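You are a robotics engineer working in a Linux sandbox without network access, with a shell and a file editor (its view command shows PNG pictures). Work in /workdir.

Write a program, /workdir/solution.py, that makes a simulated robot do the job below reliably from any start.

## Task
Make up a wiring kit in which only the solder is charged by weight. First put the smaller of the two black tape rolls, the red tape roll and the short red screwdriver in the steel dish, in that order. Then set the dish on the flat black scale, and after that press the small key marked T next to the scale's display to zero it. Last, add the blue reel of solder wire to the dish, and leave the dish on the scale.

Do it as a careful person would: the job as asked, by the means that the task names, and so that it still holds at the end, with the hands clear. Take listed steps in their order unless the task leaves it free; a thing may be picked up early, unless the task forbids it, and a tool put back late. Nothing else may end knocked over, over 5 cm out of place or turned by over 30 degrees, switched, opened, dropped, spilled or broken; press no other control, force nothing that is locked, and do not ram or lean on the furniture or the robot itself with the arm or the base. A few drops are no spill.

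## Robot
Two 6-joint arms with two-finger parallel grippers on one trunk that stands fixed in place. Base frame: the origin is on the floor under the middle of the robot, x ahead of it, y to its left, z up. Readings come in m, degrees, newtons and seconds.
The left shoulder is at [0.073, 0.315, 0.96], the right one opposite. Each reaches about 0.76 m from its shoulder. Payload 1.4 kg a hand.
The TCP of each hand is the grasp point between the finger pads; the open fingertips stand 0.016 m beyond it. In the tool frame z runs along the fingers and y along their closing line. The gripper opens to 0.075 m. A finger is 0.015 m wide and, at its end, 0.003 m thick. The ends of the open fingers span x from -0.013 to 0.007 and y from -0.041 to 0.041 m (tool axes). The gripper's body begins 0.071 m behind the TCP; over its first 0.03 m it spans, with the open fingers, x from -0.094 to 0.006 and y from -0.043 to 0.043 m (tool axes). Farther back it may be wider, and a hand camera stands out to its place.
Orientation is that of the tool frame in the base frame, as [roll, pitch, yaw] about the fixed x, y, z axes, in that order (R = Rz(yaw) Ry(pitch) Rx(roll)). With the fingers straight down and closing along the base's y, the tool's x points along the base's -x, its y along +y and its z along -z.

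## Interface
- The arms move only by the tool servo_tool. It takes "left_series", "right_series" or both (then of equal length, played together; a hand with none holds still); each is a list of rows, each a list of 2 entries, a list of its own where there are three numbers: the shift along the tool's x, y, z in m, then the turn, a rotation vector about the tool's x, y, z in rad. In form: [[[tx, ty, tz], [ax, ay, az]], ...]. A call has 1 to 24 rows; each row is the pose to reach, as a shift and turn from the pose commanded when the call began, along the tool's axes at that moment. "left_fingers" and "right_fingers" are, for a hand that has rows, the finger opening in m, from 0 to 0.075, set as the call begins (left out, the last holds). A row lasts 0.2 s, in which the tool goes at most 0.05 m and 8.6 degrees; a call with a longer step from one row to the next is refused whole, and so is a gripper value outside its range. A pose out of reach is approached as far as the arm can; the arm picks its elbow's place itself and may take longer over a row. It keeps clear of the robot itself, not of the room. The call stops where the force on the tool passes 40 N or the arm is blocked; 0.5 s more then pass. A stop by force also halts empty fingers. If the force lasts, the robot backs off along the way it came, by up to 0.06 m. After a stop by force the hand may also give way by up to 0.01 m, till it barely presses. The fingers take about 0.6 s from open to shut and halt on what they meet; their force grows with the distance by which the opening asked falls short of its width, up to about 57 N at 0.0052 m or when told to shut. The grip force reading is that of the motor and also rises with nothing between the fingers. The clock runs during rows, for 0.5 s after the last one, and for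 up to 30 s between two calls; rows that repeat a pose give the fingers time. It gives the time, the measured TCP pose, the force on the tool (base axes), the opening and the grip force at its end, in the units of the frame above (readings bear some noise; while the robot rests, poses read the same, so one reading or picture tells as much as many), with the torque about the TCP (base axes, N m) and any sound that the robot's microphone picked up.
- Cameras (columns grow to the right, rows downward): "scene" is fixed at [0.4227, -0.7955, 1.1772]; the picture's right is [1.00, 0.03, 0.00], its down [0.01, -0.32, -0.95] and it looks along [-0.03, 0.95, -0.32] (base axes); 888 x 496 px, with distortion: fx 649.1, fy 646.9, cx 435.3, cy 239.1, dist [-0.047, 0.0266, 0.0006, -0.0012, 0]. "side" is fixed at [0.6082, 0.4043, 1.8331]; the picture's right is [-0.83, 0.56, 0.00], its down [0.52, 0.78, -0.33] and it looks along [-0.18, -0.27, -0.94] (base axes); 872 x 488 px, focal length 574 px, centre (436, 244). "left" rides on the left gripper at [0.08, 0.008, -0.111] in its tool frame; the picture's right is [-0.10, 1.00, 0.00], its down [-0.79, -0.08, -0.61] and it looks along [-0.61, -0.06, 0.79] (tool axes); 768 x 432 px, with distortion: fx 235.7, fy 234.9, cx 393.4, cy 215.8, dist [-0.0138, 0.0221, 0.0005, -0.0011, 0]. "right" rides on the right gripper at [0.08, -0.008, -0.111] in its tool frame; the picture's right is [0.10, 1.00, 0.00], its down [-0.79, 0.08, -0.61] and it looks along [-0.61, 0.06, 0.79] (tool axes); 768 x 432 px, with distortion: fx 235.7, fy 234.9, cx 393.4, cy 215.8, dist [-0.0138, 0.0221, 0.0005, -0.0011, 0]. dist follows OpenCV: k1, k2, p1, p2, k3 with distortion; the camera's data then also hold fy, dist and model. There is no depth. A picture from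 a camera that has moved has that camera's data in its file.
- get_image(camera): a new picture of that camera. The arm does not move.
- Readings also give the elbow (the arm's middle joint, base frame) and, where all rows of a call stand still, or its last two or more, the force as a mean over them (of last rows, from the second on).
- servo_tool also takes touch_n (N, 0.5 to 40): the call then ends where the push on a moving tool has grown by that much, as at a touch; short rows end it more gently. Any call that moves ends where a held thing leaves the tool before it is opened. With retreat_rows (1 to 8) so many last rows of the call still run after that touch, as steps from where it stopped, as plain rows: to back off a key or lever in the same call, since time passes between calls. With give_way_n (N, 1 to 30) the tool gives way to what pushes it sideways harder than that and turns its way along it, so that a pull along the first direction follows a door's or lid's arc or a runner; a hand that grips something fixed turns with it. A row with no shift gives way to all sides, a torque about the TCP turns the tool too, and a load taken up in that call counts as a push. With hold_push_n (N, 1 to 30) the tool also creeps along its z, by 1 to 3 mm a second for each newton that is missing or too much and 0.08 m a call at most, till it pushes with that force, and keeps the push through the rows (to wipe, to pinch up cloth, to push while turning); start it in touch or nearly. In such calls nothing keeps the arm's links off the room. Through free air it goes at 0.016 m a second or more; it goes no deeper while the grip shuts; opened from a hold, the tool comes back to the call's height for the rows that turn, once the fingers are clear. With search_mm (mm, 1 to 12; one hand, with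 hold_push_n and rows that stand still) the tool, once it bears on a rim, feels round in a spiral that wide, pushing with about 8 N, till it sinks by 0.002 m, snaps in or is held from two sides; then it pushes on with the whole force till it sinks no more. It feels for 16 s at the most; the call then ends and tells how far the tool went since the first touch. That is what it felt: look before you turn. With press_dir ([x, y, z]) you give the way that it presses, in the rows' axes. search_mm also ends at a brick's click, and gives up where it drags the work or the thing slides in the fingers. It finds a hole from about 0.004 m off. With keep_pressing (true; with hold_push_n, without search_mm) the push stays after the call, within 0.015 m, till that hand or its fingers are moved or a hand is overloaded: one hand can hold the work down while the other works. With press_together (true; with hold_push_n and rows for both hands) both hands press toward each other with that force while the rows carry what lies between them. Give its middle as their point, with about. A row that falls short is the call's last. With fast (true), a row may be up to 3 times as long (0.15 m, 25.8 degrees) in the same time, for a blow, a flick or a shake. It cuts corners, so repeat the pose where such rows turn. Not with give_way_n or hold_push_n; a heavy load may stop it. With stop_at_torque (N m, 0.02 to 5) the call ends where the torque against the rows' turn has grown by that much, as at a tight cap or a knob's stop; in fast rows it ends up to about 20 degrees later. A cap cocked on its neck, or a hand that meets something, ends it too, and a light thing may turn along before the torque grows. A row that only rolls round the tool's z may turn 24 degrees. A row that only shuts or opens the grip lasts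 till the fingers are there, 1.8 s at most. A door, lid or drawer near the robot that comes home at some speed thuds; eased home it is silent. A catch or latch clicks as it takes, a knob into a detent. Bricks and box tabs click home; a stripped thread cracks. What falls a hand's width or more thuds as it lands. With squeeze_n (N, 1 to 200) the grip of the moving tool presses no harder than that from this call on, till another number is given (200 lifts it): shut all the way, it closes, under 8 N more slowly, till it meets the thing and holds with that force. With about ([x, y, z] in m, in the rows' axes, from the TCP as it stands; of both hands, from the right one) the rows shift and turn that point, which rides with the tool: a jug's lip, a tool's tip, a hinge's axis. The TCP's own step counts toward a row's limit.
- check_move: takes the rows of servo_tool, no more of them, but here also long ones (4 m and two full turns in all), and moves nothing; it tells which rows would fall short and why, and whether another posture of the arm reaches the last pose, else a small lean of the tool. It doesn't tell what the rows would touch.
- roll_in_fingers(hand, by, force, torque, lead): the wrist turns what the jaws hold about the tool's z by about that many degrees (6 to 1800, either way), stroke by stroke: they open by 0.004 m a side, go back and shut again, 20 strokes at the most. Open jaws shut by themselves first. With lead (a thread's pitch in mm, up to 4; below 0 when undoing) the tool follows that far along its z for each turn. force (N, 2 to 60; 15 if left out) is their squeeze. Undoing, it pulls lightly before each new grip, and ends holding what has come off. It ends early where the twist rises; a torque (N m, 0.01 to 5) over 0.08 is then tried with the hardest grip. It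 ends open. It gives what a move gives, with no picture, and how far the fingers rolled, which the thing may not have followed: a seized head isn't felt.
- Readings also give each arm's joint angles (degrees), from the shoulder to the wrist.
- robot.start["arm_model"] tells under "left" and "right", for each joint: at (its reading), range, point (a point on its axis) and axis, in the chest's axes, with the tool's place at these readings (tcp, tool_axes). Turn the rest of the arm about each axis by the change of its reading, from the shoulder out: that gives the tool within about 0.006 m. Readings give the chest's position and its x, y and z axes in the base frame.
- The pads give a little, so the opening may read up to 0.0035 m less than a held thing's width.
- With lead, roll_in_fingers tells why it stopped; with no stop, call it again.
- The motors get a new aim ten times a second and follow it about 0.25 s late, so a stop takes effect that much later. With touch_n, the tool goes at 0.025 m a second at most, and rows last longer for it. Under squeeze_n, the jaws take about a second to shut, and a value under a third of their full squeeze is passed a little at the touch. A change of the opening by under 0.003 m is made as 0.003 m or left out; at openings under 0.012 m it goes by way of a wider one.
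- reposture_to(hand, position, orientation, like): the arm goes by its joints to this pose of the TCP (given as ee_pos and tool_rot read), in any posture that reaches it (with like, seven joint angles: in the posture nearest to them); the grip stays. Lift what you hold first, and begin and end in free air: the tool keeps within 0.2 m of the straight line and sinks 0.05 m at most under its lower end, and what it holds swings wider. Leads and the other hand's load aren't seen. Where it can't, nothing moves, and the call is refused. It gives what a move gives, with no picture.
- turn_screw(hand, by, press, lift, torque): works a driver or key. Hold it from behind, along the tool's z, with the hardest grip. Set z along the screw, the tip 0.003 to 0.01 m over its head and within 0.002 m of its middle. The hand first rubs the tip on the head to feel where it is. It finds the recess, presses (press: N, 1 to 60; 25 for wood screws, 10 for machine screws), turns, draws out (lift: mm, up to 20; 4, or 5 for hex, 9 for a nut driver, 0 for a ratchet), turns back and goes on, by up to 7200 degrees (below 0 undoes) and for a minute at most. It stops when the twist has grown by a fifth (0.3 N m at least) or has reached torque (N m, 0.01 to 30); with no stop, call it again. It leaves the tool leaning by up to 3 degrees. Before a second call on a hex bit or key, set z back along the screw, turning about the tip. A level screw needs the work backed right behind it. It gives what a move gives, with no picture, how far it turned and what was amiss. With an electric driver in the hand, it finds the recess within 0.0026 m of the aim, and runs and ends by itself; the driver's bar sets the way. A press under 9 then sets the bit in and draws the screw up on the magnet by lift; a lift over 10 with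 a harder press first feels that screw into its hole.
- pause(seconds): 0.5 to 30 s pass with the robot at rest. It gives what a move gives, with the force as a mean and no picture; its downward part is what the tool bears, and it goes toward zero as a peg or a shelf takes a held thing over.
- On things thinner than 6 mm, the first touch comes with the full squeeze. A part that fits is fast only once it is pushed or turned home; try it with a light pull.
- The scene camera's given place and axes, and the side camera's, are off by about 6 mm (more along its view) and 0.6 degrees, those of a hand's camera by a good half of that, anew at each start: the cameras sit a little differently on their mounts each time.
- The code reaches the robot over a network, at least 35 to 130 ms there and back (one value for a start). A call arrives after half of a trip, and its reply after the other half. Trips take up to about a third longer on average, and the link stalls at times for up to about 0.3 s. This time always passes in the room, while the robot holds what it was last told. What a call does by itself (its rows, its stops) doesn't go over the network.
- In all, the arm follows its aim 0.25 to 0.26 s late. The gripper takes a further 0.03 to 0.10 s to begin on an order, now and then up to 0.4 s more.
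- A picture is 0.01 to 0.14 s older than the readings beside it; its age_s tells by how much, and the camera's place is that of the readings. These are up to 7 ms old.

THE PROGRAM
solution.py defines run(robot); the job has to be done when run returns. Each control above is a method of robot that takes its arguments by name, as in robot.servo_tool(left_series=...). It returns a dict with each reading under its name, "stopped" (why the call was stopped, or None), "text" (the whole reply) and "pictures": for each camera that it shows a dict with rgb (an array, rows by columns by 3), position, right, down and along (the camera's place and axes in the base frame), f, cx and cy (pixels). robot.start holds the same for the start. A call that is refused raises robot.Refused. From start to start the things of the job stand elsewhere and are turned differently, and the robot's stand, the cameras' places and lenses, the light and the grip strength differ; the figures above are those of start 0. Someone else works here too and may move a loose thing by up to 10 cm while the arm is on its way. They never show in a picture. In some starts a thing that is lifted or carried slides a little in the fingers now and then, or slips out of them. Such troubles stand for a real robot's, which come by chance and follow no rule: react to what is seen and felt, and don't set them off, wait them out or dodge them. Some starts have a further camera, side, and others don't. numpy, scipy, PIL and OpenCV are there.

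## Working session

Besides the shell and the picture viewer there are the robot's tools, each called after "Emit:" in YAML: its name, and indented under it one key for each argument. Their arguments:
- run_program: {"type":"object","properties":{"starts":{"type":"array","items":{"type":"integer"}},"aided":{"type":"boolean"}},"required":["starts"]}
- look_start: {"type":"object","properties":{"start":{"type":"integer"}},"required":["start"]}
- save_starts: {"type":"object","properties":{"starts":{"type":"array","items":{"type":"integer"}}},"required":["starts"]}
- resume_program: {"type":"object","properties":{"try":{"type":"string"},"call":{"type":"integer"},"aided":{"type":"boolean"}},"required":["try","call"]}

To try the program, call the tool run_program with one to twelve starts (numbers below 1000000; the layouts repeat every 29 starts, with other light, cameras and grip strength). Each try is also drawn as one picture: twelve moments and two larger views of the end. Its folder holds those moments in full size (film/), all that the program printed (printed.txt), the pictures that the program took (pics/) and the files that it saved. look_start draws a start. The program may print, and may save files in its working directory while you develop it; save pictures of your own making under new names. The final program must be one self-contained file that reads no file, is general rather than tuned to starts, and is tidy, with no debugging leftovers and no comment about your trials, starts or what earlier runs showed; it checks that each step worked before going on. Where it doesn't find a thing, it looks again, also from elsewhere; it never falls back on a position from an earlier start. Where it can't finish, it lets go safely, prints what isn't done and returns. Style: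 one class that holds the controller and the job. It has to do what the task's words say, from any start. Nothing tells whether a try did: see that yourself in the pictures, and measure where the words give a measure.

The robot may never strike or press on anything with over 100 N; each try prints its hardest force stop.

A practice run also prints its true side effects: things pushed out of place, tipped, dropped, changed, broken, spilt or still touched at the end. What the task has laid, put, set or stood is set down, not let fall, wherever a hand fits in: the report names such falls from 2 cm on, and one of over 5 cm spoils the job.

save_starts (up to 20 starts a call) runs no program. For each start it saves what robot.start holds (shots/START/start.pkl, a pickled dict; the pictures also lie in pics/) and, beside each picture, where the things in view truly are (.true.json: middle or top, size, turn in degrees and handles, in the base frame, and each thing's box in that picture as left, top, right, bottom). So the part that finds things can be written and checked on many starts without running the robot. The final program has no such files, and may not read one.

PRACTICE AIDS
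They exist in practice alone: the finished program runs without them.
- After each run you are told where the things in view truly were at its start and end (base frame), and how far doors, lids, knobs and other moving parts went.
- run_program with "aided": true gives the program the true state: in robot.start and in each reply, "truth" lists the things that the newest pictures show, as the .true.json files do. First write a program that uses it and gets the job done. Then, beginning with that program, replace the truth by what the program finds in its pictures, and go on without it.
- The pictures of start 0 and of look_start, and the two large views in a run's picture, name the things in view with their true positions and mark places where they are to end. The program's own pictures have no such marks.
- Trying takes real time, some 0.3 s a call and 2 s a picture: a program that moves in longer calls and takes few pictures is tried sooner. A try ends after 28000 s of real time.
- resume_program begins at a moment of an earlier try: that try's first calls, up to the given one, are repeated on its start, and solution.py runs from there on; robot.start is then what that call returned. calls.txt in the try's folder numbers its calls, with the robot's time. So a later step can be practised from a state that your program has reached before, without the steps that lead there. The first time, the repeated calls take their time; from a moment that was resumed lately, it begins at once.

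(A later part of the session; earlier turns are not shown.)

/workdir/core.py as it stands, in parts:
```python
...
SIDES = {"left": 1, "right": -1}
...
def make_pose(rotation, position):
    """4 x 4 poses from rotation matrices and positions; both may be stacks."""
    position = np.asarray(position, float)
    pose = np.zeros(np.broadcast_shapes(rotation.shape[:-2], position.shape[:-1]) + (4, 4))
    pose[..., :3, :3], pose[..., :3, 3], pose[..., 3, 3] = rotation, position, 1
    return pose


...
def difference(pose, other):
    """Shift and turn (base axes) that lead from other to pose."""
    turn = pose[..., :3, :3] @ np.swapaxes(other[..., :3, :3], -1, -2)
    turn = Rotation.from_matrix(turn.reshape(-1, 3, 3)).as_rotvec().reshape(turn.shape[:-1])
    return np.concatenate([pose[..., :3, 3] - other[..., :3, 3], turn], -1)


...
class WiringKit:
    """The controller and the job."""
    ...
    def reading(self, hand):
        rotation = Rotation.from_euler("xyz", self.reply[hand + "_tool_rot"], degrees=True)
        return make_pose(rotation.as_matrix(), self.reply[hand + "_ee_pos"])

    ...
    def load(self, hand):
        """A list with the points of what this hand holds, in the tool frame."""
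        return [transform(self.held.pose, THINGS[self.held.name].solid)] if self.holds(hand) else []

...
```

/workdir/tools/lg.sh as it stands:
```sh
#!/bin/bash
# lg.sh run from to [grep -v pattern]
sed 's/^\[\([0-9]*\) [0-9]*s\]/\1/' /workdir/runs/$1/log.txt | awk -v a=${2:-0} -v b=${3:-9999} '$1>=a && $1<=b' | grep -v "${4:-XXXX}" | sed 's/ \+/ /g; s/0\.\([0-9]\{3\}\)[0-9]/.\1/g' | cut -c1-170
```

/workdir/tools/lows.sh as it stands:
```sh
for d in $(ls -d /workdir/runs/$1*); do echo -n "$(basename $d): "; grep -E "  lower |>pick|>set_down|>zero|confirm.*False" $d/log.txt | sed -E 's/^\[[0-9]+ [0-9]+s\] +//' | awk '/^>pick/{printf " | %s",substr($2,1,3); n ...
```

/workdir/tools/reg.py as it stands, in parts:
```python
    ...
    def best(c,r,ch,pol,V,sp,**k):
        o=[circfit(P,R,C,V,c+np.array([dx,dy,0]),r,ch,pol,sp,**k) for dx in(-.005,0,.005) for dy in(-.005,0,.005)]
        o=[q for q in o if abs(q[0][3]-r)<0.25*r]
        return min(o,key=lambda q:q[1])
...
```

Emit:
run_program:
  starts: [80,86,75,76,81,82,87]
  aided: true

```text
start 80: the program ran to its end; ended at 742 s after 365 calls; force stops 0; side effects: none; picture: runs/023_start80/film.png
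truly, at the start (base frame, m): insulating tape middle [0.543, 0.258, 0.786], turned -90.0 degrees; steel parts dish middle [0.424, 0.277, 0.783], turned -92.0 degrees; insulating tape middle [0.552, 0.245, 0.768], turned -90.0 degrees; short screwdriver middle [0.732, 0.253, 0.77], turned -99.0 degrees; kitchen scale middle [0.476, -0.242, 0.769], turned 87.0 degrees; kitchen scale tare button middle [0.565, -0.192, 0.779], slid to -0.0 (shut 0.0, open 0.002); solder reel middle [0.481, -0.059, 0.783], turned 102.0 degrees; handle rest middle [0.439, 0.08, 0.808], turned -152.0 degrees; guitar string middle [0.502, 0.527, 0.777]; guitar string middle [0.501, 0.459, 0.767]; guitar string middle [0.488, 0.703, 0.815]; guitar string middle [0.491, 0.707, 0.813]; soldering iron middle [0.559, 0.145, 0.837], turned 28.0 degrees; guitar string middle [0.483, 0.716, 0.814]; guitar string middle [0.543, 0.541, 0.776]; guitar neck middle [0.579, 0.51, 0.781], turned -33.0 degrees
truly, at the end (base frame, m): insulating tape middle [0.486, -0.275, 0.801], turned 135.0 degrees; steel parts dish middle [0.461, -0.247, 0.799], turned -104.0 degrees; insulating tape middle [0.468, -0.223, 0.8], turned -116.0 degrees; short screwdriver middle [0.477, -0.249, 0.819], turned -157.0 degrees; kitchen scale middle [0.476, -0.242, 0.769], turned 87.0 degrees; kitchen scale tare button middle [0.565, -0.192, 0.779], slid to -0.0 (shut 0.0, open 0.002); solder reel middle [0.44, -0.268, 0.815], turned 65.0 degrees; guitar string middle [0.502, 0.527, 0.777]; guitar string middle [0.501, 0.459, 0.767]; guitar string middle [0.543, 0.541, 0.776]; guitar neck middle [0.579, 0.51, 0.781], turned -33.0 degrees
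truly, parts that move: kitchen scale tare button slides from 0 (shut) to 2 (open) mm: -0 at the start, -0 to 2 on the way, -0 at the end; sixth tuner key turns from 0 (shut) to 360 (open) degrees: -0 at the start, -0 to -0 on the way, -0 at the end; long-nose pliers handle turns from 0 (shut) to 28 (open) degrees: -0 at the start, -0 to -0 on the way, -0 at the end; fifth tuner key turns from 0 (shut) to 360 (open) degrees: -0 at the start, -0 to -0 on the way, -0 at the end; slip-joint pliers handle turns from 0 (shut) to 28 (open) degrees: 0 at the start, 0 to 0 on the way, 0 at the end; third tuner key turns from 0 (shut) to 360 (open) degrees: -0 at the start, -0 to -0 on the way, -0 at the end; second tuner key turns from 0 (shut) to 360 (open) degrees: -0 at the start, -0 to -0 on the way, -0 at the end; bass knob turns from 0 (shut) to 290 (open) degrees: 0 at the start, 0 to 0 on the way, 0 at the end
Mishap: not to be seen in the dish: black tape
Mishap: not to be seen in the dish: black tape
Not on the bench, so taken to lie covered or upset in the dish: black tape
The wiring kit is made up.

start 86: the program ran to its end; ended at 467 s after 239 calls; force stops 0; side effects: none; picture: runs/023_start86/film.png
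truly, at the start (base frame, m): insulating tape middle [0.493, 0.308, 0.786], turned -90.0 degrees; steel parts dish middle [0.374, 0.327, 0.783], turned -92.0 degrees; insulating tape middle [0.502, 0.295, 0.768], turned -90.0 degrees; short screwdriver middle [0.682, 0.303, 0.77], turned -99.0 degrees; kitchen scale middle [0.423, -0.198, 0.769], turned 108.0 degrees; kitchen scale tare button middle [0.488, -0.119, 0.779], slid to -0.0 (shut 0.0, open 0.002); solder reel middle [0.364, -0.004, 0.783], turned 152.0 degrees; soldering iron middle [0.509, 0.195, 0.837], turned 28.0 degrees; handle rest middle [0.389, 0.13, 0.808], turned -152.0 degrees; slip-joint pliers middle [0.505, 0.172, 0.768], turned -155.0 degrees; slip-joint pliers handle middle [0.495, 0.146, 0.768], turned to 0.0 degrees (shut 0.0, open 28.0); tape scrap middle [0.547, 0.282, 0.766], turned -90.0 degrees; long-nose pliers handle middle [0.549, 0.348, 0.766], turned to -0.0 degrees (shut 0.0, open 28.0); long-nose pliers middle [0.568, 0.364, 0.766], turned -173.0 degrees; guitar string middle [0.451, 0.509, 0.767]; iron stand middle [0.594, 0.255, 0.807], turned -165.0 degrees
truly, at the end (base frame, m): insulating tape middle [0.436, -0.226, 0.801], turned -178.0 degrees; steel parts dish middle [0.421, -0.199, 0.799], turned -141.0 degrees; insulating tape middle [0.439, -0.175, 0.8], turned -85.0 degrees; short screwdriver middle [0.399, -0.227, 0.803], turned -134.0 degrees; kitchen scale middle [0.423, -0.198, 0.769], turned 108.0 degrees; kitchen scale tare button middle [0.488, -0.119, 0.779], slid to -0.0 (shut 0.0, open 0.002); solder reel middle [0.384, -0.176, 0.823], turned -111.0 degrees; guitar string middle [0.451, 0.509, 0.767]; guitar string middle [0.452, 0.577, 0.777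]; guitar string middle [0.493, 0.591, 0.776]; guitar neck middle [0.529, 0.56, 0.781], turned -33.0 degrees; guitar string middle [0.438, 0.753, 0.815]; guitar string middle [0.441, 0.757, 0.813]; guitar string middle [0.433, 0.766, 0.814]; long-nose pliers middle [0.568, 0.364, 0.766], turned -173.0 degrees; long-nose pliers handle middle [0.549, 0.348, 0.766], turned to -0.0 degrees (shut 0.0, open 28.0)
truly, parts that move: kitchen scale tare button slides from 0 (shut) to 2 (open) mm: -0 at the start, -0 to 2 on the way, -0 at the end; slip-joint pliers handle turns from 0 (shut) to 28 (open) degrees: 0 at the start, 0 to 0 on the way, 0 at the end; long-nose pliers handle turns from 0 (shut) to 28 (open) degrees: -0 at the start, -0 to -0 on the way, -0 at the end; sixth tuner key turns from 0 (shut) to 360 (open) degrees: -0 at the start, -0 to -0 on the way, -0 at the end; fifth tuner key turns from 0 (shut) to 360 (open) degrees: -0 at the start, -0 to -0 on the way, -0 at the end; fourth tuner key turns from 0 (shut) to 360 (open) degrees: -0 at the start, -0 to -0 on the way, -0 at the end; second tuner key turns from 0 (shut) to 360 (open) degrees: -0 at the start, -0 to -0 on the way, -0 at the end
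Mishap: the reel meets something on its way down
The wiring kit is made up.

start 75: the program ran to its end; ended at 691 s after 308 calls; force stops 0; side effects: none; picture: runs/023_start75/film.png
truly, at the start (base frame, m): insulating tape middle [0.543, 0.258, 0.786], turned -90.0 degrees; steel parts dish middle [0.424, 0.277, 0.783], turned -92.0 degrees; insulating tape middle [0.552, 0.245, 0.768], turned -90.0 degrees; short screwdriver middle [0.732, 0.253, 0.77], turned -99.0 degrees; kitchen scale middle [0.467, -0.239, 0.769], turned -68.0 degrees; kitchen scale tare button middle [0.408, -0.322, 0.779], slid to -0.0 (shut 0.0, open 0.002); solder reel middle [0.396, -0.017, 0.783], turned -120.0 degrees; handle rest middle [0.439, 0.08, 0.808], turned -152.0 degrees; guitar string middle [0.502, 0.527, 0.777]; guitar string middle [0.501, 0.459, 0.767]; soldering iron middle [0.559, 0.145, 0.837], turned 28.0 degrees; guitar string middle [0.488, 0.703, 0.815]; guitar string middle [0.543, 0.541, 0.776]; guitar string middle [0.49, 0.707, 0.813]; guitar string middle [0.483, 0.716, 0.814]; guitar neck middle [0.579, 0.51, 0.781], turned -33.0 degrees
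truly, at the end (base frame, m): insulating tape middle [0.472, 0.283, 0.785], turned -130.0 degrees; steel parts dish middle [0.451, 0.282, 0.783], turned -83.0 degrees; insulating tape middle [0.424, 0.298, 0.785], turned -103.0 degrees; short screwdriver middle [0.455, 0.245, 0.784], turned -84.0 degrees; kitchen scale middle [0.467, -0.239, 0.769], turned -68.0 degrees; kitchen scale tare button middle [0.408, -0.322, 0.779], slid to -0.0 (shut 0.0, open 0.002); solder reel middle [0.396, -0.017, 0.783], turned -120.0 degrees; guitar string middle [0.501, 0.459, 0.767]; guitar string middle [0.502, 0.527, 0.777]; guitar neck middle [0.579, 0.51, 0.781], turned -33.0 degrees; guitar string middle [0.488, 0.703, 0.815]; long-nose pliers middle [0.617, 0.314, 0.766], turned -174.0 degrees; long-nose pliers handle middle [0.598, 0.299, 0.766], turned to -0.0 degrees (shut 0.0, open 28.0); large screwdriver middle [0.691, 0.399, 0.773], turned -65.0 degrees; sixth tuner key middle [0.659, 0.401, 0.795], turned to 0.0 degrees (shut 0.0, open 360.0); soldering iron middle [0.566, 0.148, 0.836], turned 29.0 degrees
truly, parts that move: kitchen scale tare button slides from 0 (shut) to 2 (open) mm: -0 at the start, -0 to -0 on the way, -0 at the end; long-nose pliers handle turns from 0 (shut) to 28 (open) degrees: -0 at the start, -0 to -0 on the way, -0 at the end; sixth tuner key turns from 0 (shut) to 360 (open) degrees: -0 at the start, -0 to -0 on the way, 0 at the end; fifth tuner key turns from 0 (shut) to 360 (open) degrees: -0 at the start, -0 to -0 on the way, 0 at the end; slip-joint pliers handle turns from 0 (shut) to 28 (open) degrees: 0 at the start, 0 to 0 on the way, 0 at the end; third tuner key turns from 0 (shut) to 360 (open) degrees: -0 at the start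, -0 to -0 on the way, -0 at the end; fourth tuner key turns from 0 (shut) to 360 (open) degrees: -0 at the start, -0 to -0 on the way, -0 at the end
Mishap: stopped in row 17 (right hand): the arm was blocked; the commanded pose is now the measured one
Mishap: the dish is not to be seen
Mishap: stopped in row 2 (left hand): the arm was blocked; the commanded pose is now the measured one
Mishap: stopped in row 15 (left hand): the arm was blocked; the commanded pose is now the measured one
Mishap: the dish meets something on its way down
Mishap: the hand is held back on its way to the scale
Mishap: the hand is held back on its way to the scale
Mishap: the hand is held back on its way to the scale
Mishap: the hand is held back on its way to the scale
Mishap: the hand is held back on its way to the scale
Not done: set the dish on the scale; zero the scale; add the solder reel to the dish

start 76: the program ran to its end; ended at 446 s after 250 calls; force stops 0; side effects: none; picture: runs/023_start76/film.png
truly, at the start (base frame, m): insulating tape middle [0.543, 0.208, 0.786], turned -90.0 degrees; steel parts dish middle [0.424, 0.227, 0.783], turned -92.0 degrees; insulating tape middle [0.552, 0.195, 0.768], turned -90.0 degrees; short screwdriver middle [0.732, 0.203, 0.77], turned -99.0 degrees; kitchen scale middle [0.458, -0.309, 0.769], turned -167.0 degrees; kitchen scale tare button middle [0.385, -0.237, 0.779], slid to -0.0 (shut 0.0, open 0.002); solder reel middle [0.516, -0.104, 0.783], turned 126.0 degrees; handle rest middle [0.439, 0.03, 0.808], turned -152.0 degrees; guitar string middle [0.502, 0.477, 0.777]; guitar string middle [0.488, 0.653, 0.815]; soldering iron middle [0.559, 0.095, 0.837], turned 28.0 degrees; guitar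 string middle [0.501, 0.409, 0.767]; guitar string middle [0.49, 0.657, 0.813]; guitar string middle [0.483, 0.666, 0.814]; guitar string middle [0.543, 0.491, 0.776]; guitar neck middle [0.579, 0.46, 0.781], turned -33.0 degrees
truly, at the end (base frame, m): insulating tape middle [0.484, -0.331, 0.801], turned -34.0 degrees; steel parts dish middle [0.452, -0.315, 0.799], turned -93.0 degrees; insulating tape middle [0.455, -0.283, 0.8], turned -89.0 degrees; short screwdriver middle [0.467, -0.309, 0.819], turned -149.0 degrees; kitchen scale middle [0.458, -0.309, 0.769], turned -167.0 degrees; kitchen scale tare button middle [0.385, -0.237, 0.779], slid to -0.0 (shut 0.0, open 0.002); solder reel middle [0.431, -0.348, 0.815], turned -107.0 degrees; guitar string middle [0.502, 0.477, 0.777]; guitar string middle [0.501, 0.409, 0.767]; guitar string middle [0.488, 0.653, 0.815]; guitar string middle [0.543, 0.491, 0.776]; guitar neck middle [0.579, 0.46, 0.781], turned -33.0 degrees
truly, parts that move: kitchen scale tare button slides from 0 (shut) to 2 (open) mm: -0 at the start, -0 to 2 on the way, -0 at the end; sixth tuner key turns from 0 (shut) to 360 (open) degrees: -0 at the start, -0 to -0 on the way, -0 at the end; fifth tuner key turns from 0 (shut) to 360 (open) degrees: -0 at the start, -0 to -0 on the way, -0 at the end; long-nose pliers handle turns from 0 (shut) to 28 (open) degrees: -0 at the start, -0 to -0 on the way, -0 at the end; fourth tuner key turns from 0 (shut) to 360 (open) degrees: -0 at the start, -0 to -0 on the way, -0 at the end; third tuner key turns from 0 (shut) to 360 (open) degrees: -0 at the start, -0 to -0 on the way, -0 at the end; slip-joint pliers handle turns from 0 (shut) to 28 (open) degrees: 0 at the start, 0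 to 0 on the way, 0 at the end; second tuner key turns from 0 (shut) to 360 (open) degrees: -0 at the start, -0 to -0 on the way, -0 at the end
The wiring kit is made up.

start 81: the program ran to its end; ended at 445 s after 244 calls; force stops 0; side effects: none; picture: runs/023_start81/film.png
truly, at the start (base frame, m): insulating tape middle [0.543, 0.258, 0.786], turned -90.0 degrees; steel parts dish middle [0.424, 0.277, 0.783], turned -92.0 degrees; insulating tape middle [0.552, 0.245, 0.768], turned -90.0 degrees; short screwdriver middle [0.732, 0.253, 0.77], turned -99.0 degrees; kitchen scale middle [0.49, -0.241, 0.769], turned -24.0 degrees; kitchen scale tare button middle [0.504, -0.342, 0.779], slid to -0.0 (shut 0.0, open 0.002); solder reel middle [0.403, -0.045, 0.783], turned 9.0 degrees; handle rest middle [0.439, 0.08, 0.808], turned -152.0 degrees; soldering iron middle [0.559, 0.145, 0.837], turned 28.0 degrees; slip-joint pliers middle [0.555, 0.122, 0.768], turned -155.0 degrees; slip-joint pliers handle middle [0.545, 0.096, 0.768], turned to 0.0 degrees (shut 0.0, open 28.0); guitar string middle [0.501, 0.459, 0.767]; tape scrap middle [0.597, 0.232, 0.766], turned -90.0 degrees; long-nose pliers handle middle [0.599, 0.298, 0.766], turned to -0.0 degrees (shut 0.0, open 28.0); long-nose pliers middle [0.618, 0.314, 0.766], turned -173.0 degrees; guitar string middle [0.502, 0.527, 0.777]
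truly, at the end (base frame, m): insulating tape middle [0.518, -0.229, 0.801], turned -50.0 degrees; steel parts dish middle [0.485, -0.217, 0.799], turned -92.0 degrees; insulating tape middle [0.488, -0.187, 0.8], turned -119.0 degrees; short screwdriver middle [0.508, -0.207, 0.819], turned -131.0 degrees; kitchen scale middle [0.49, -0.241, 0.769], turned -24.0 degrees; kitchen scale tare button middle [0.505, -0.342, 0.779], slid to -0.0 (shut 0.0, open 0.002); solder reel middle [0.466, -0.237, 0.815], turned 64.0 degrees; string offcut middle [0.464, 0.538, 0.763]; guitar string middle [0.502, 0.527, 0.777]; guitar string middle [0.501, 0.459, 0.767]; guitar string middle [0.543, 0.541, 0.776]; guitar string middle [0.488, 0.703, 0.815]; guitar string middle [0.491, 0.707, 0.813]; guitar neck middle [0.579, 0.51, 0.781], turned -33.0 degrees; guitar string middle [0.483, 0.716, 0.814]
truly, parts that move: kitchen scale tare button slides from 0 (shut) to 2 (open) mm: -0 at the start, -0 to 1.1 on the way, -0 at the end; slip-joint pliers handle turns from 0 (shut) to 28 (open) degrees: 0 at the start, 0 to 0 on the way, 0 at the end; long-nose pliers handle turns from 0 (shut) to 28 (open) degrees: -0 at the start, -0 to -0 on the way, -0 at the end; sixth tuner key turns from 0 (shut) to 360 (open) degrees: -0 at the start, -0 to -0 on the way, -0 at the end; fifth tuner key turns from 0 (shut) to 360 (open) degrees: -0 at the start, -0 to -0 on the way, -0 at the end
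The wiring kit is made up.

start 82: the program ran to its end; ended at 418 s after 225 calls; force stops 0; side effects: none; picture: runs/023_start82/film.png
truly, at the start (base frame, m): insulating tape middle [0.543, 0.258, 0.786], turned -90.0 degrees; steel parts dish middle [0.424, 0.277, 0.783], turned -92.0 degrees; insulating tape middle [0.552, 0.245, 0.768], turned -90.0 degrees; short screwdriver middle [0.732, 0.253, 0.77], turned -99.0 degrees; kitchen scale middle [0.468, -0.219, 0.769], turned 146.0 degrees; kitchen scale tare button middle [0.471, -0.117, 0.779], slid to -0.0 (shut 0.0, open 0.002); solder reel middle [0.414, -0.029, 0.783], turned 5.0 degrees; handle rest middle [0.439, 0.08, 0.808], turned -152.0 degrees; guitar string middle [0.502, 0.527, 0.777]; guitar string middle [0.501, 0.459, 0.767]; soldering iron middle [0.559, 0.145, 0.837], turned 28.0 degrees; guitar string middle [0.488, 0.703, 0.815]; guitar string middle [0.49, 0.707, 0.813]; guitar string middle [0.483, 0.716, 0.814]; guitar string middle [0.543, 0.541, 0.776]; guitar neck middle [0.579, 0.51, 0.781], turned -33.0 degrees
truly, at the end (base frame, m): insulating tape middle [0.47, -0.261, 0.801], turned -102.0 degrees; steel parts dish middle [0.461, -0.223, 0.799], turned -144.0 degrees; insulating tape middle [0.486, -0.21, 0.8], turned -172.0 degrees; short screwdriver middle [0.476, -0.236, 0.819], turned 161.0 degrees; kitchen scale middle [0.468, -0.219, 0.769], turned 146.0 degrees; kitchen scale tare button middle [0.471, -0.117, 0.779], slid to -0.0 (shut 0.0, open 0.002); solder reel middle [0.423, -0.226, 0.815], turned -137.0 degrees; guitar string middle [0.502, 0.527, 0.777]; guitar string middle [0.501, 0.459, 0.767]; guitar string middle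 [0.543, 0.541, 0.776]; guitar string middle [0.488, 0.703, 0.815]; guitar string middle [0.49, 0.707, 0.813]; guitar neck middle [0.579, 0.51, 0.781], turned -33.0 degrees; guitar string middle [0.483, 0.716, 0.814]
truly, parts that move: kitchen scale tare button slides from 0 (shut) to 2 (open) mm: -0 at the start, -0 to 2 on the way, -0 at the end; long-nose pliers handle turns from 0 (shut) to 28 (open) degrees: -0 at the start, -0 to -0 on the way, -0 at the end; sixth tuner key turns from 0 (shut) to 360 (open) degrees: -0 at the start, -0 to -0 on the way, -0 at the end; fifth tuner key turns from 0 (shut) to 360 (open) degrees: -0 at the start, -0 to -0 on the way, -0 at the end; slip-joint pliers handle turns from 0 (shut) to 28 (open) degrees: 0 at the start, 0 to 0 on the way, 0 at the end; third tuner key turns from 0 (shut) to 360 (open) degrees: -0 at the start, -0 to -0 on the way, -0 at the end; second tuner key turns from 0 (shut) to 360 (open) degrees: -0 at the start, -0 to -0 on the way, -0 at the end
The wiring kit is made up.

start 87: the program ran to its end; ended at 708 s after 391 calls; force stops 0; side effects: none; picture: runs/023_start87/film.png
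truly, at the start (base frame, m): insulating tape middle [0.543, 0.308, 0.786], turned -90.0 degrees; steel parts dish middle [0.424, 0.327, 0.783], turned -92.0 degrees; insulating tape middle [0.552, 0.295, 0.768], turned -90.0 degrees; short screwdriver middle [0.732, 0.303, 0.77], turned -99.0 degrees; kitchen scale middle [0.462, -0.168, 0.769], turned 115.0 degrees; kitchen scale tare button middle [0.517, -0.082, 0.779], slid to -0.0 (shut 0.0, open 0.002); solder reel middle [0.458, 0.009, 0.783], turned -106.0 degrees; handle rest middle [0.439, 0.13, 0.808], turned -152.0 degrees; string offcut middle [0.464, 0.588, 0.763]; soldering iron middle [0.559, 0.195, 0.837], turned 28.0 degrees; guitar string middle [0.501, 0.509, 0.767]; guitar string middle [0.502, 0.577, 0.777]; slip-joint pliers handle middle [0.545, 0.146, 0.768], turned to 0.0 degrees (shut 0.0, open 28.0); slip-joint pliers middle [0.555, 0.172, 0.768], turned -155.0 degrees; guitar string middle [0.543, 0.591, 0.776]; guitar string middle [0.488, 0.753, 0.815]
truly, at the end (base frame, m): insulating tape middle [0.435, -0.22, 0.801], turned 145.0 degrees; steel parts dish middle [0.441, -0.181, 0.799], turned -175.0 degrees; insulating tape middle [0.473, -0.188, 0.8], turned 178.0 degrees; short screwdriver middle [0.406, -0.188, 0.802], turned -176.0 degrees; kitchen scale middle [0.462, -0.168, 0.769], turned 115.0 degrees; kitchen scale tare button middle [0.517, -0.082, 0.779], slid to -0.0 (shut 0.0, open 0.002); solder reel middle [0.429, -0.154, 0.822], turned -169.0 degrees; guitar string middle [0.501, 0.509, 0.767]; guitar string middle [0.502, 0.577, 0.777]; guitar string middle [0.543, 0.591, 0.776]; guitar neck middle [0.579, 0.56, 0.781], turned -33.0 degrees; guitar string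 middle [0.488, 0.753, 0.815]; guitar string middle [0.491, 0.757, 0.813]; guitar string middle [0.483, 0.766, 0.814]; long-nose pliers middle [0.618, 0.364, 0.766], turned -173.0 degrees; soldering iron middle [0.565, 0.197, 0.836], turned 29.0 degrees
truly, parts that move: kitchen scale tare button slides from 0 (shut) to 2 (open) mm: -0 at the start, -0 to 2 on the way, -0 at the end; slip-joint pliers handle turns from 0 (shut) to 28 (open) degrees: 0 at the start, 0 to 0 on the way, 0 at the end; long-nose pliers handle turns from 0 (shut) to 28 (open) degrees: -0 at the start, -0 to -0 on the way, -0 at the end; sixth tuner key turns from 0 (shut) to 360 (open) degrees: -0 at the start, -0 to -0 on the way, -0 at the end; fifth tuner key turns from 0 (shut) to 360 (open) degrees: -0 at the start, -0 to -0 on the way, -0 at the end; third tuner key turns from 0 (shut) to 360 (open) degrees: -0 at the start, -0 to -0 on the way, -0 at the end; fourth tuner key turns from 0 (shut) to 360 (open) degrees: -0 at the start, -0 to -0 on the way, -0 at the end; second tuner key turns from 0 (shut) to 360 (open) degrees: -0 at the start, -0 to -0 on the way, -0 at the end
Mishap: the reel meets something on its way down
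Mishap: the fingers meet something on the way to the dish
The wiring kit is made up.
```

```bash
cd /workdir; python3 tools/sum.py 023; bash tools/lows.sh 023; bash tools/lg.sh 023_start75 135 260 'settle\|fingers\|refine' | head -70
```

```text
023_start75 L17 calls 309 t 690 dish off 521 z783 t2 | black r21 z+2 t2 red r31 z+2 t2 driver r37 z+1 t83 reel r304 z+0 t0 | screwdriver bit off 19 MOVED {'screwdriver bit': [111, 112, 113, 114, 115, 116, 117, 118, 119, 120, 121, 122, 123, 124], 'dish': [303, 305]}
     [159] stopped in row 17 (right hand): the arm was blocked; the commanded pose is now the measured one
     [174] the dish is not to be seen
     [247] stopped in row 2 (left hand): the arm was blocked; the commanded pose is now the measured one
     [248] stopped in row 15 (left hand): the arm was blocked; the commanded pose is now the measured one
     [250] the dish meets something on its way down
     [256] the hand is held back on its way to the scale
     [264] the hand is held back on its way to the scale
     [270] the hand is held back on its way to the scale
     [279] the hand is held back on its way to the scale
     [284] the hand is held back on its way to the scale
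     [308] Not done: set the dish on the scale; zero the scale; add the solder reel to the dish
023_start76 L18 calls 251 t 446 dish off 8 z799 t0 | black r36 z+2 t0 red r32 z+1 t0 driver r16 z+20 t92 reel r39 z+16 t0 | lid off 353 | screwdriver bit off 13 MOVED {'screwdriver bit': [116, 117, 118, 119, 120, 121, 122, 123, 124, 125, 126, 127, 128, 129, 130, 131, 132, 133, 134, 135]}
023_start80 L22 calls 366 t 742 dish off 16 z799 t0 | black r38 z+2 t0 red r25 z+1 t0 driver r16 z+20 t92 reel r30 z+16 t0 | lid off 352 | screwdriver bit off 19 MOVED {'screwdriver bit': [118, 119, 120, 121, 122, 123, 124, 125, 126, 127, 128], 'black': [165]}
     [181] not to be seen in the dish: black tape
     [187] not to be seen in the dish: black tape
     [319] Not on the bench, so taken to lie covered or upset in the dish: black tape
023_start81 L23 calls 245 t 445 dish off 25 z799 t0 | black r35 z+2 t0 red r30 z+1 t0 driver r25 z+20 t92 reel r28 z+16 t0 | soldering iron off 10 | lid off 352 | screwdriver bit off 19 MOVED {'screwdriver bit': [113, 114, 116, 117, 118, 119, 120, 121, 122, 123, 124, 125, 126, 127, 128, 129, 130, 131, 132, 133, 134], 'reel': [201]}
023_start82 L24 calls 226 t 418 dish off 8 z799 t0 | black r39 z+2 t0 red r28 z+1 t0 driver r20 z+20 t92 reel r38 z+16 t0 | lid off 353 
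023_start86 L28 calls 240 t 467 dish off 2 z799 t0 | black r31 z+2 t0 red r30 z+1 t0 driver r36 z+4 t86 reel r44 z+24 t22 | lid off 353 | screwdriver bit off 19 MOVED {'screwdriver bit': [111, 112, 113, 114, 115, 118]}
     [216] the reel meets something on its way down
023_start87 L0 calls 392 t 708 dish off 25 z799 t0 | black r39 z+2 t0 red r33 z+1 t0 driver r36 z+3 t83 reel r30 z+23 t22 | lid off 352 | screwdriver bit off 19 MOVED {'screwdriver bit': [115, 116, 117, 118, 119, 120, 121, 122, 123, 124, 125, 126, 127, 128], 'reel': [293]}
     [214] the reel meets something on its way down
     [346] the fingers meet something on the way to the dish
023_start75:  | bla 1 > 1 | red 0 > 2 | scr 1 > 8 | dis -1 > 68 | dis -1 > 0 | dis > 67 | dis | dis | dis | dis | dis > 1
023_start76:  | bla 1 > 0 | red -0 > 2 | scr 5 > 4 | dis -1 > 0 | key -0 | ree -1 > 1
023_start80:  | bla 0 > 3 | red -1 > 3 | scr 2 > 5 | dis -2 > 1 | key 2 | ree 1 > 4
023_start81:  | bla 0 > 2 | red -2 > 3 | scr 2 > 5 | dis -0 > 0 | key -1 | ree !ree -2 > 1
023_start82:  | bla -0 > 2 | red 0 > 3 | scr 2 > 5 | dis 1 > 4 | key 1 | ree 0 > 2
023_start86:  | bla -0 > 2 | red -1 > 3 | scr 1 > 7 | dis 2 > 3 | key -0 | ree -1 > 31 | ree > 22
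023_start87:  | bla 0 > 1 | red -0 > 1 | scr 3 > 7 | dis 1 > 12 | key 1 | ree -2 > 26 | dis > 5 -1 > 2 | key 0 | ree !ree -3 > 24 | dis 8 | dis -1 > 2
136 >inspect_dish left
136 >find left dish
137 travel left (.414,.298,.894 h-34 lean0 tilt0) -> n=1 off=[-0.7 1.3 2.3]
138 look left -> #10 s10 q3=87 res=[ 1.9 0.2 -0.4 0. -0.1 -0.1]
138 search dish [.396,.281,.798 y0 t0,0] 0.72 views 1
139 travel left (.376,.301,.894 h27 lean15 tilt-0) -> n=1 off=[-0.8 -1.8 -2.8]
140 look left -> #11 s5 q3=112 res=[ 1. -1.7 0. -0.2 -0.1 -0.1]
140 search dish [.396,.281,.798 y0 t0,0] 0.70 views 2
140 find left dish -> <2> [.396,.281,.798 y0 t1,-2]
140 >move_dish 
140 >pick dish 
140 >approach dish 
140 plan_pinch -> right (.332,.257,.789 h104 lean32 tilt16) .030 
141 travel left (.240,.470,1.0000 h30 lean0 tilt0) -> n=1 off=[-1.2 -0.2 -4.1]
143 travel right (.317,.254,.834 h104 lean32 tilt16) -> n=2 off=[-0.1 -1.8 3.8]
146 look right -> #12 s0 q3=55 res=[0. 0. 0. 0. 0. 0.]
146 confirm dish -> True 
155 lower right (.333,.258,.789 h104 lean32 tilt16) .020 -> -.001 
159 pick RAISED stopped in row 17 (right hand): the arm was blocked; the commanded pose is now the measured one
159 move_dish RAISED stopped in row 17 (right hand): the arm was blocked; the commanded pose is now the measured one
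159 PRINT Mishap: stopped in row 17 (right hand): the arm was blocked; the commanded pose is now the measured one
159 >recover 
160 >inspect_dish right
160 >find right dish
163 travel right (.297,.141,.934 h30 lean30 tilt15) -> n=3 off=[-0.7 4.3 11.9]
164 look right -> #13 s0 q3=51 res=[ 0. 0.1 0. 0. -0. 0. ]
164 search dish [.307,.151,.798 y0 t0,0] 0.42 views 1
167 travel right (.337,.221,.894 h120 lean34 tilt13) -> n=3 off=[ 2.4 5.2 22.8]
168 look right -> #14 s0 q3=54 res=[0. 0. 0. 0. 0. 0.]
168 search dish [.434,.171,.830 y0 t0,0] 0.44 views 2
169 travel right (.257,.141,.894 h90 lean36 tilt16) -> n=1 off=[3.5 5.3 0.7]
170 look right -> #15 s0 q3=105 res=[0. 0. 0. 0. 0. 0.]
170 search dish [.434,.171,.830 y0 t0,0] 0.45 views 3
171 travel right (.377,.221,.894 h120 lean38 tilt17) -> n=1 off=[ 2.5 6.8 28.3]
172 look right -> #16 s0 q3=58 res=[0. 0. 0. 0. 0. 0.]
172 search dish [.330,.035,.798 y0 t0,0] 0.52 views 4
173 travel right (.257,.301,.934 h120 lean40 tilt20) -> n=1 off=[ 0.3 3.4 22.1]
174 look right -> #17 s0 q3=56 res=[0. 0. 0. 0. 0. 0.]
174 search dish [.330,.035,.798 y0 t0,0] 0.52 views 5
174 find RAISED the dish is not to be seen
174 inspect_dish RAISED the dish is not to be seen
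174 recover RAISED the dish is not to be seen
174 PRINT Mishap: the dish is not to be seen
174 >put_back 
174 plan_release [.397,.281,.798 y0 t1,-2] -> right (.334,.259,.789 h105 lean32 tilt17) .014 
176 travel right (.334,.259,.834 h105 lean32 tilt17) -> n=2 off=[ 3.1 8.3 21.5]
176 >set_down right (.334,.259,.789 h105 lean32 tilt17) .014 inf
176 lower right (.334,.259,.787 h105 lean32 tilt17) .020 -> .068 
182 travel right (.240,-.470,1.0000 h-30 lean0 tilt0) -> n=2 off=[ 3.6 6. -32.4]
205 travel left (.240,.470,1.0000 h30 lean0 tilt0) -> n=2 off=[-0.7 0.2 -4.9]
226 travel right (.240,-.470,1.0000 h-30 lean0 tilt0) -> n=2 off=[ 0.5 4.6 -32.4]
226 search dish [.395,.281,.797 y0 t0,0] 0.70 views 19
226 >move_dish 
226 >pick dish 
226 >approach dish 
226 plan_pinch -> left (.328,.288,.787 h-90 lean30 tilt-17) .030 
228 travel left (.311,.288,.832 h-90 lean30 tilt-17) -> n=2 off=[-1. 3.4 -1.9]
230 look left -> #18 s0 q3=149 res=[0. 0. 0. 0. 0. 0.]
230 confirm dish -> True 
234 lower left (.324,.287,.787 h-90 lean30 tilt-17) .020 -> -.000 
238 >approach scale 
238 plan_release <(6, 36, 4, 4)> scale -> left (.386,-.216,.807 h-101 lean30 tilt-17) .016 
241 travel left (.386,-.216,.852 h-101 lean30 tilt-17) -> n=3 off=[-0.9 3.2 -0.3]
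243 look left -> #19 s7 q3=50 res=[-0.5 0.9 -1.1 0.1 0. -0. ]
243 confirm scale -> True 
243 >set_down left (.386,-.216,.807 h-101 lean30 tilt-17) .030 .050
247 lower RAISED stopped in row 2 (left hand): the arm was blocked; the commanded pose is now the measured one
247 set_down RAISED stopped in row 2 (left hand): the arm was blocked; the commanded pose is now the measured one
247 move_dish RAISED stopped in row 2 (left hand): the arm was blocked; the commanded pose is now the measured one
247 PRINT Mishap: stopped in row 2 (left hand): the arm was blocked; the commanded pose is now the measured one
```

```bash
cd /workdir && cat tools/raw.py; python3 tools/raw.py 023_start75 155 163; python3 tools/raw.py 023_start75 241 256; python3 - <<'EOF'
import pickle
L=pickle.load(open('/workdir/runs/023_start75/log.pkl','rb'))
print(L[159][2]['text'][:900]); print(L[247][2]['text'][:700])
EOF
```

```text
import pickle,sys,numpy as np
# raw.py run from to
L=pickle.load(open(f'/workdir/runs/{sys.argv[1]}/log.pkl','rb'))
for i in range(int(sys.argv[2]),int(sys.argv[3])+1):
    n,k,r=L[i]
    if n!='servo_tool': print(i,n); continue
    h='left' if 'left_series' in k else 'right'
    print(i,h[0],len(k[h+'_series']),r[h+'_ee_pos'],np.round(r[h+'_joint angles']).astype(int)[[0,1,3,4,5,6]].tolist(),r[h+'_finger_gap'],r[h+'_contact_force'],r['stopped'] or '',' | '.join(l[:230] for l in r['text'].split('\n') if 'reach' in l or 'sound' in l or 'limit' in l or 'short' in l))
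155 r 1 [0.3479, 0.2726, 0.8082] [64, 65, 53, 20, 84, -40] 0.0299 [2.5, 5.7, 0.5]  
156 r 1 [0.3474, 0.2725, 0.8077] [64, 65, 53, 20, 84, -40] 0.012 [-3.4, -3.5, 2.3]  
157 r 1 [0.3477, 0.2729, 0.808] [64, 65, 53, 20, 84, -40] 0.0083 [-2.1, -4.4, 2.1]  
158 r 1 [0.3474, 0.274, 0.8091] [64, 65, 53, 20, 84, -40] 0.0037 [-1.4, -2.7, 0.9]  
159 r 17 [0.3367, 0.2579, 0.8244] [64, 64, 48, 31, 84, -40] 0.0037 [0.9, 0.6, -2.3] stopped in row 17 (right hand): the arm was blocked; the commanded pose is now the measured one 
160 r 14 [0.3408, 0.2625, 0.8749] [64, 61, 44, 36, 84, -40] 0.0037 [2.7, 4.5, -5.6]  
161 r 18 [0.3047, 0.1823, 0.9799] [66, 30, 74, 32, 93, -29] 0.0037 [1.9, 2.1, -5.6]  
162 r 17 [0.2846, 0.1238, 0.9713] [70, 26, 80, 41, 118, 12] 0.0037 [0.2, 2.5, -5.2]  
163 r 17 [0.3083, 0.1604, 0.9593] [70, 45, 51, 59, 124, 33] 0.0025 [-3.5, -11.7, -7.3]  
241 l 19 [0.3921, -0.2417, 0.8799] [60, 57, 53, 27, 83, -47] 0.0044 [-5.5, 12.0, -5.6]  
242 l 1 [0.3936, -0.2455, 0.8807] [60, 58, 50, 29, 84, -46] 0.0044 [-8.1, 13.0, -5.0]  
243 get_image
244 l 3 [0.3938, -0.245, 0.8668] [60, 59, 52, 26, 84, -46] 0.0044 [5.8, -9.9, -1.8]  
245 l 1 [0.3921, -0.2457, 0.8625] [60, 59, 53, 25, 83, -46] 0.0044 [2.1, -2.1, 0.0]  
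246 l 3 [0.3926, -0.2466, 0.8458] [60, 60, 54, 23, 83, -46] 0.0044 [-4.7, 9.4, -2.0]  
247 l 2 [0.3919, -0.2462, 0.833] [60, 61, 56, 20, 83, -46] 0.0039 [0.2, 0.8, 0.0] stopped in row 2 (left hand): the arm was blocked; the commanded pose is now the measured one 
248 l 15 [0.3821, -0.2329, 0.8504] [60, 60, 50, 32, 82, -46] 0.0039 [0.6, -0.3, -0.9] stopped in row 15 (left hand): the arm was blocked; the commanded pose is now the measured one 
249 l 21 [0.4115, -0.2323, 0.9015] [58, 53, 57, 24, 83, -49] 0.0039 [-5.1, 9.5, -4.6]  
250 get_image
251 l 11 [0.3968, -0.235, 0.9853] [61, 47, 52, 29, 91, -41] 0.0039 [-4.2, 9.7, -6.1]  
252 get_image
253 l 17 [0.3119, -0.235, 0.9743] [74, 44, 60, 29, 120, -11] 0.0039 [-1.1, 6.0, -6.1]  
254 get_image
255 l 22 [0.3618, -0.1917, 0.9558] [60, 31, 86, 10, 85, -47] 0.0039 [-3.1, 3.0, -7.4]  
256 l 21 [0.4347, -0.1956, 0.9001] [50, 53, 54, 37, 64, -83] 0.0039 [-3.7, 2.7, -4.1]  
time_s: 305.5
left_ee_pos: [0.2591, 0.4871, 1.0025]
left_tool_rot: [178.3, 5.8, -152.2]
left_contact_force: [0.3, 0.2, -0.6]
left_ft_torque: [0.01, 0.0, 0.01]
left_finger_gap: 0.075
left_gripper_force: 0.1
left_joint angles: [-40.9, 4.1, 0.0, 94.5, 75.3, 90.4, -13.0]
left_elbow: [0.09, 0.3259, 1.223]
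right_ee_pos: [0.3367, 0.2579, 0.8244]
right_tool_rot: [-158.8, 30.8, -67.8]
right_contact_force: [0.9, 0.6, -2.3]
right_ft_torque: [-0.06, 0.18, 0.04]
right_finger_gap: 0.0037
right_gripper_force: 58.1
right_joint angles: [64.5, 63.7, 0.0, 48.5, 31.4, 83.7, -39.7]
right_elbow: [0.1702, -0.068, 1.077]
right joints allow a turn about the tool's z of: [160.0, -70.0]
chest position: [0.0, -0.0002, 0.96]
chest axes: [[1.0, 0.0, -0.0001], [0.0, 1.0, 0.0], [0.0001, 0.0, 1.0]]
stops so far: 1
stopped in row 17 (right hand): the arm was blocked; the commanded pose is now the measured one
time_s: 515.5
left_ee_pos: [0.3919, -0.2462, 0.833]
left_tool_rot: [149.6, 32.4, 62.5]
left_contact_force: [0.2, 0.8, 0.0]
left_ft_torque: [0.01, 0.07, -0.02]
left_finger_gap: 0.0039
left_gripper_force: 57.7
left_joint angles: [59.7, 60.8, 0.0, 55.9, 20.5, 83.0, -46.0]
left_elbow: [0.1861, 0.0839, 1.089]
right_ee_pos: [0.2518, -0.4812, 0.9699]
right_tool_rot: [177.5, 5.1, 146.7]
right_contact_force: [1.7, 0.2, -0.1]
right_ft_torque: [-0.01, 0.01, -0.01]
right_finger_gap: 0.0747
right_gripper_force: 0.1
right_joint angles: [-43.7, 3.5, 0.0, 102.6, 69.3, 86.7, -10.4]
right_elbow: [0.086, -0.3251, 1.2241]
left joints allow a turn about the tool's z of: [70.0, -170.0]
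chest position: [-0.0001, -
```

View /workdir/runs/023_start75/film.png

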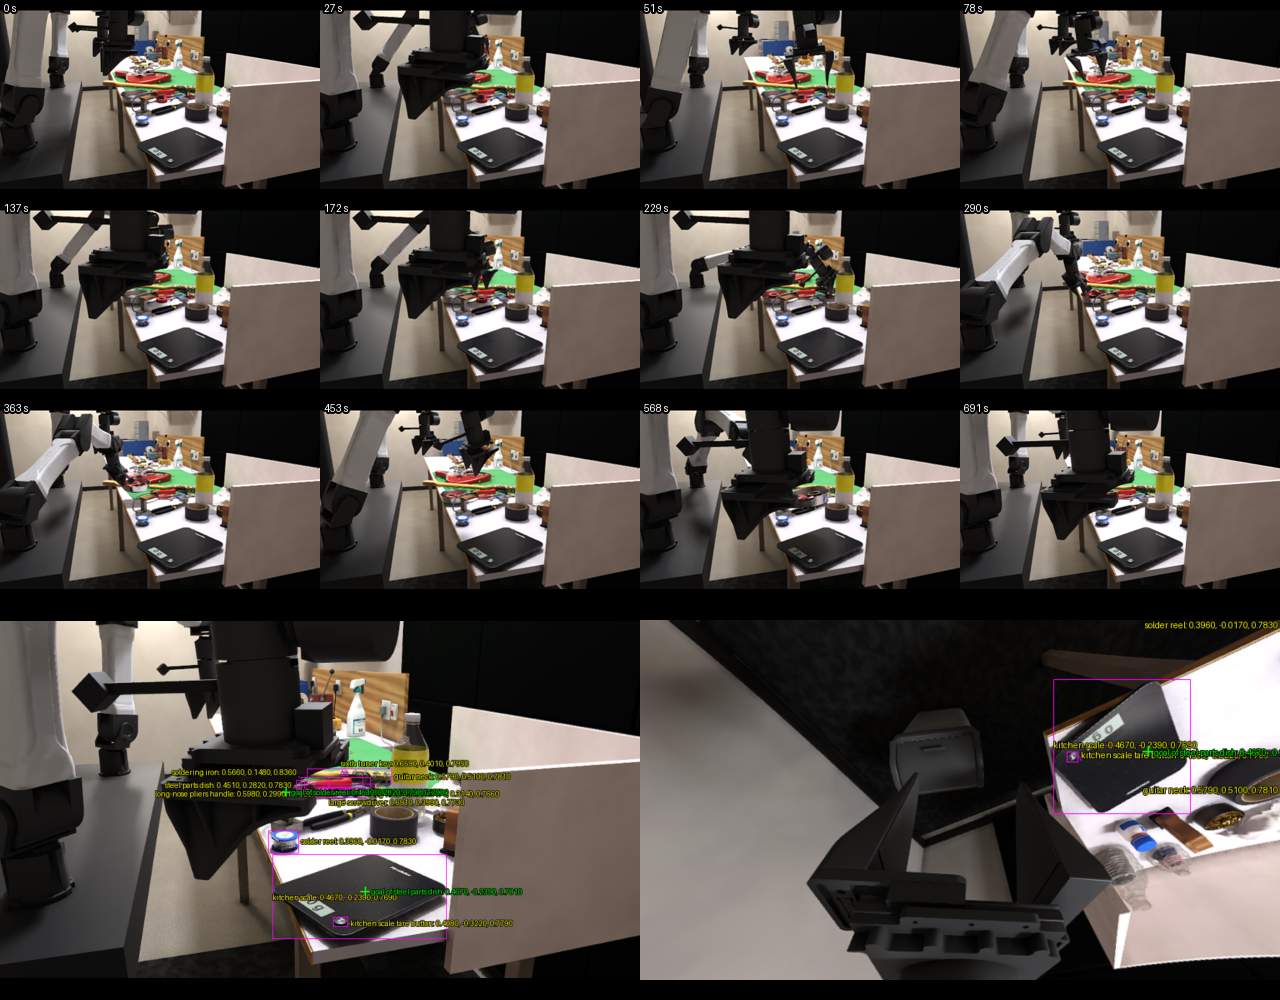

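```bash
cd /workdir && cat > /tmp/lag.py <<'EOF'
import sys; sys.path[:0]=['/workdir/tools']
from dev import *
rows=[]
for d in sorted(glob.glob('runs/01[4-9]*/log.pkl')+glob.glob('runs/02[2-9]*/log.pkl')):
    run=d.split('/')[1]; L=pickle.load(open(d,'rb')); k=WiringKit(Record(start=L[0][2])); cmd={h:k.reading(h) for h in SIDES}; dirty={h:False for h in SIDES}; best=[]
    for i,(n,kw,r) in enumerate(L):
        if n!='servo_tool': continue
        k.reply=r
        for h in SIDES:
            if h+'_series' not in kw: continue
            R=np.array(kw[h+'_series']); P=cmd[h]@make_pose(Rotation.from_rotvec(R[-1,1]).as_matrix(),R[-1,0]); rd=k.reading(h); e=difference(P,rd)
            bl='blocked' in (r['stopped'] or '')
            if not dirty[h] and (bl or not r['stopped']): best.append((norm(e[:3])*1e3,np.degrees(norm(e[3:])),i,h,bl,(e[:3]*1e3).round().tolist(),len(R),r['time_s']-t))
            cmd[h]=rd if r['stopped'] or 'out of reach' in r['text'] else P
            if bl or 'out of reach' in r['text']: dirty[h]=True
        t=r['time_s']
        if i<3: t=r['time_s']
    best.sort(reverse=True)
    print(run,' | '.join(f'{b[0]:.0f}mm {b[1]:.1f}° #{b[2]}{b[3][0]} n{b[6]} {b[7]:.1f}s{" BLOCKED" if b[4] else ""}' for b in best[:2]+[b for b in best[2:] if b[4]]))
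EOF
sed -i 's/; best=\[\]/; best=[]; t=0/' /tmp/lag.py; python3 /tmp/lag.py
```

```text
014_start0 35mm 1.1° #237r n1 1.7s | 33mm 6.2° #177l n22 5.3s
014_start1 38mm 6.2° #175l n1 1.0s | 37mm 6.3° #174l n1 0.8s
014_start19 37mm 6.3° #165l n1 0.8s | 36mm 6.2° #166l n1 0.8s
014_start3 37mm 3.6° #186r n3 1.2s | 36mm 3.5° #187r n1 1.1s
015_start0 31mm 6.0° #190l n13 3.2s | 29mm 6.0° #191l n18 4.6s
015_start3 46mm 7.0° #169r n15 3.7s | 30mm 6.6° #170r n19 4.8s
015_start34 37mm 6.2° #162l n1 1.1s | 36mm 6.4° #161l n1 0.8s
015_start35 46mm 7.2° #174l n17 5.1s | 42mm 7.7° #172l n20 4.5s
015_start41 50mm 8.2° #172l n24 6.7s | 34mm 5.7° #181l n1 0.8s
015_start46 85mm 13.7° #180r n17 4.5s BLOCKED | 33mm 7.5° #143l n2 1.0s
015_start47 54mm 7.7° #221r n15 3.6s | 37mm 7.0° #222r n20 5.1s
015_start52 58mm 8.3° #202r n14 3.5s | 45mm 8.3° #203r n18 4.5s
018_start62 35mm 6.7° #204l n24 5.3s | 33mm 6.5° #205l n1 0.8s
018_start66 58mm 8.3° #187r n16 3.9s | 40mm 7.6° #188r n19 4.9s
018_start68 32mm 6.6° #188l n1 0.9s | 32mm 6.7° #187l n16 3.8s
018_start69 37mm 7.3° #154l n16 3.7s | 36mm 7.0° #160l n1 0.8s
018_start71 34mm 7.1° #164l n17 4.0s | 33mm 6.7° #161l n13 3.2s
018_start72 34mm 6.9° #178l n14 3.4s | 34mm 6.3° #181l n16 3.8s
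018_start73 53mm 11.9° #88l n18 4.2s | 36mm 7.7° #91l n24 5.4s
018_start77 32mm 6.4° #160l n13 3.2s | 30mm 5.9° #167l n3 1.2s
018_start83 32mm 6.5° #171l n1 0.8s | 31mm 6.2° #170l n1 0.8s
018_start84 56mm 11.2° #170l n17 4.0s | 55mm 11.9° #95l n14 3.4s
019_start47 53mm 7.8° #169r n15 3.6s | 35mm 7.1° #170r n20 4.9s
019_start60 32mm 6.6° #162l n1 0.8s | 32mm 6.3° #153l n17 4.2s
019_start71 40mm 7.4° #186l n1 1.0s | 40mm 7.3° #185l n1 0.8s
019_start73 29mm 6.5° #168l n13 3.2s | 25mm 5.4° #172l n2 1.0s
019_start74 39mm 6.6° #244l n1 0.8s | 38mm 5.9° #245l n1 0.9s
019_start84 37mm 6.6° #148l n1 0.8s | 37mm 6.6° #147l n17 4.0s
022_start71 37mm 7.1° #177l n1 0.7s | 37mm 6.9° #176l n1 0.8s
022_start74 49mm 8.4° #158l n22 6.4s | 37mm 6.0° #171l n1 1.0s
022_start78 34mm 5.9° #174l n2 1.0s | 34mm 5.7° #172l n1 0.9s
022_start79 62mm 8.5° #195r n14 3.4s | 45mm 8.2° #196r n19 4.7s
022_start80 65mm 10.5° #168r n9 2.6s | 24mm 3.2° #131l n1 0.9s
022_start85 30mm 6.4° #159l n13 3.1s | 27mm 6.2° #166l n3 1.1s
022_start86 39mm 5.8° #176l n18 4.2s | 28mm 6.3° #175l n13 3.1s
023_start75 82mm 12.8° #159r n17 4.6s BLOCKED | 43mm 6.5° #241l n19 4.5s | 41mm 7.0° #247l n2 1.6s BLOCKED
023_start76 54mm 7.7° #172r n15 3.5s | 38mm 7.3° #173r n20 5.0s
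023_start80 60mm 8.4° #166r n14 3.5s | 42mm 8.0° #167r n19 5.0s
023_start81 59mm 8.3° #166r n16 3.8s | 43mm 8.2° #167r n18 4.5s
023_start82 39mm 7.4° #146l n18 4.2s | 38mm 7.0° #152l n1 0.8s
023_start86 32mm 6.8° #148l n17 4.0s | 31mm 6.4° #150l n1 0.8s
023_start87 46mm 7.0° #254l n15 3.6s | 41mm 8.4° #367r n14 3.4s
```

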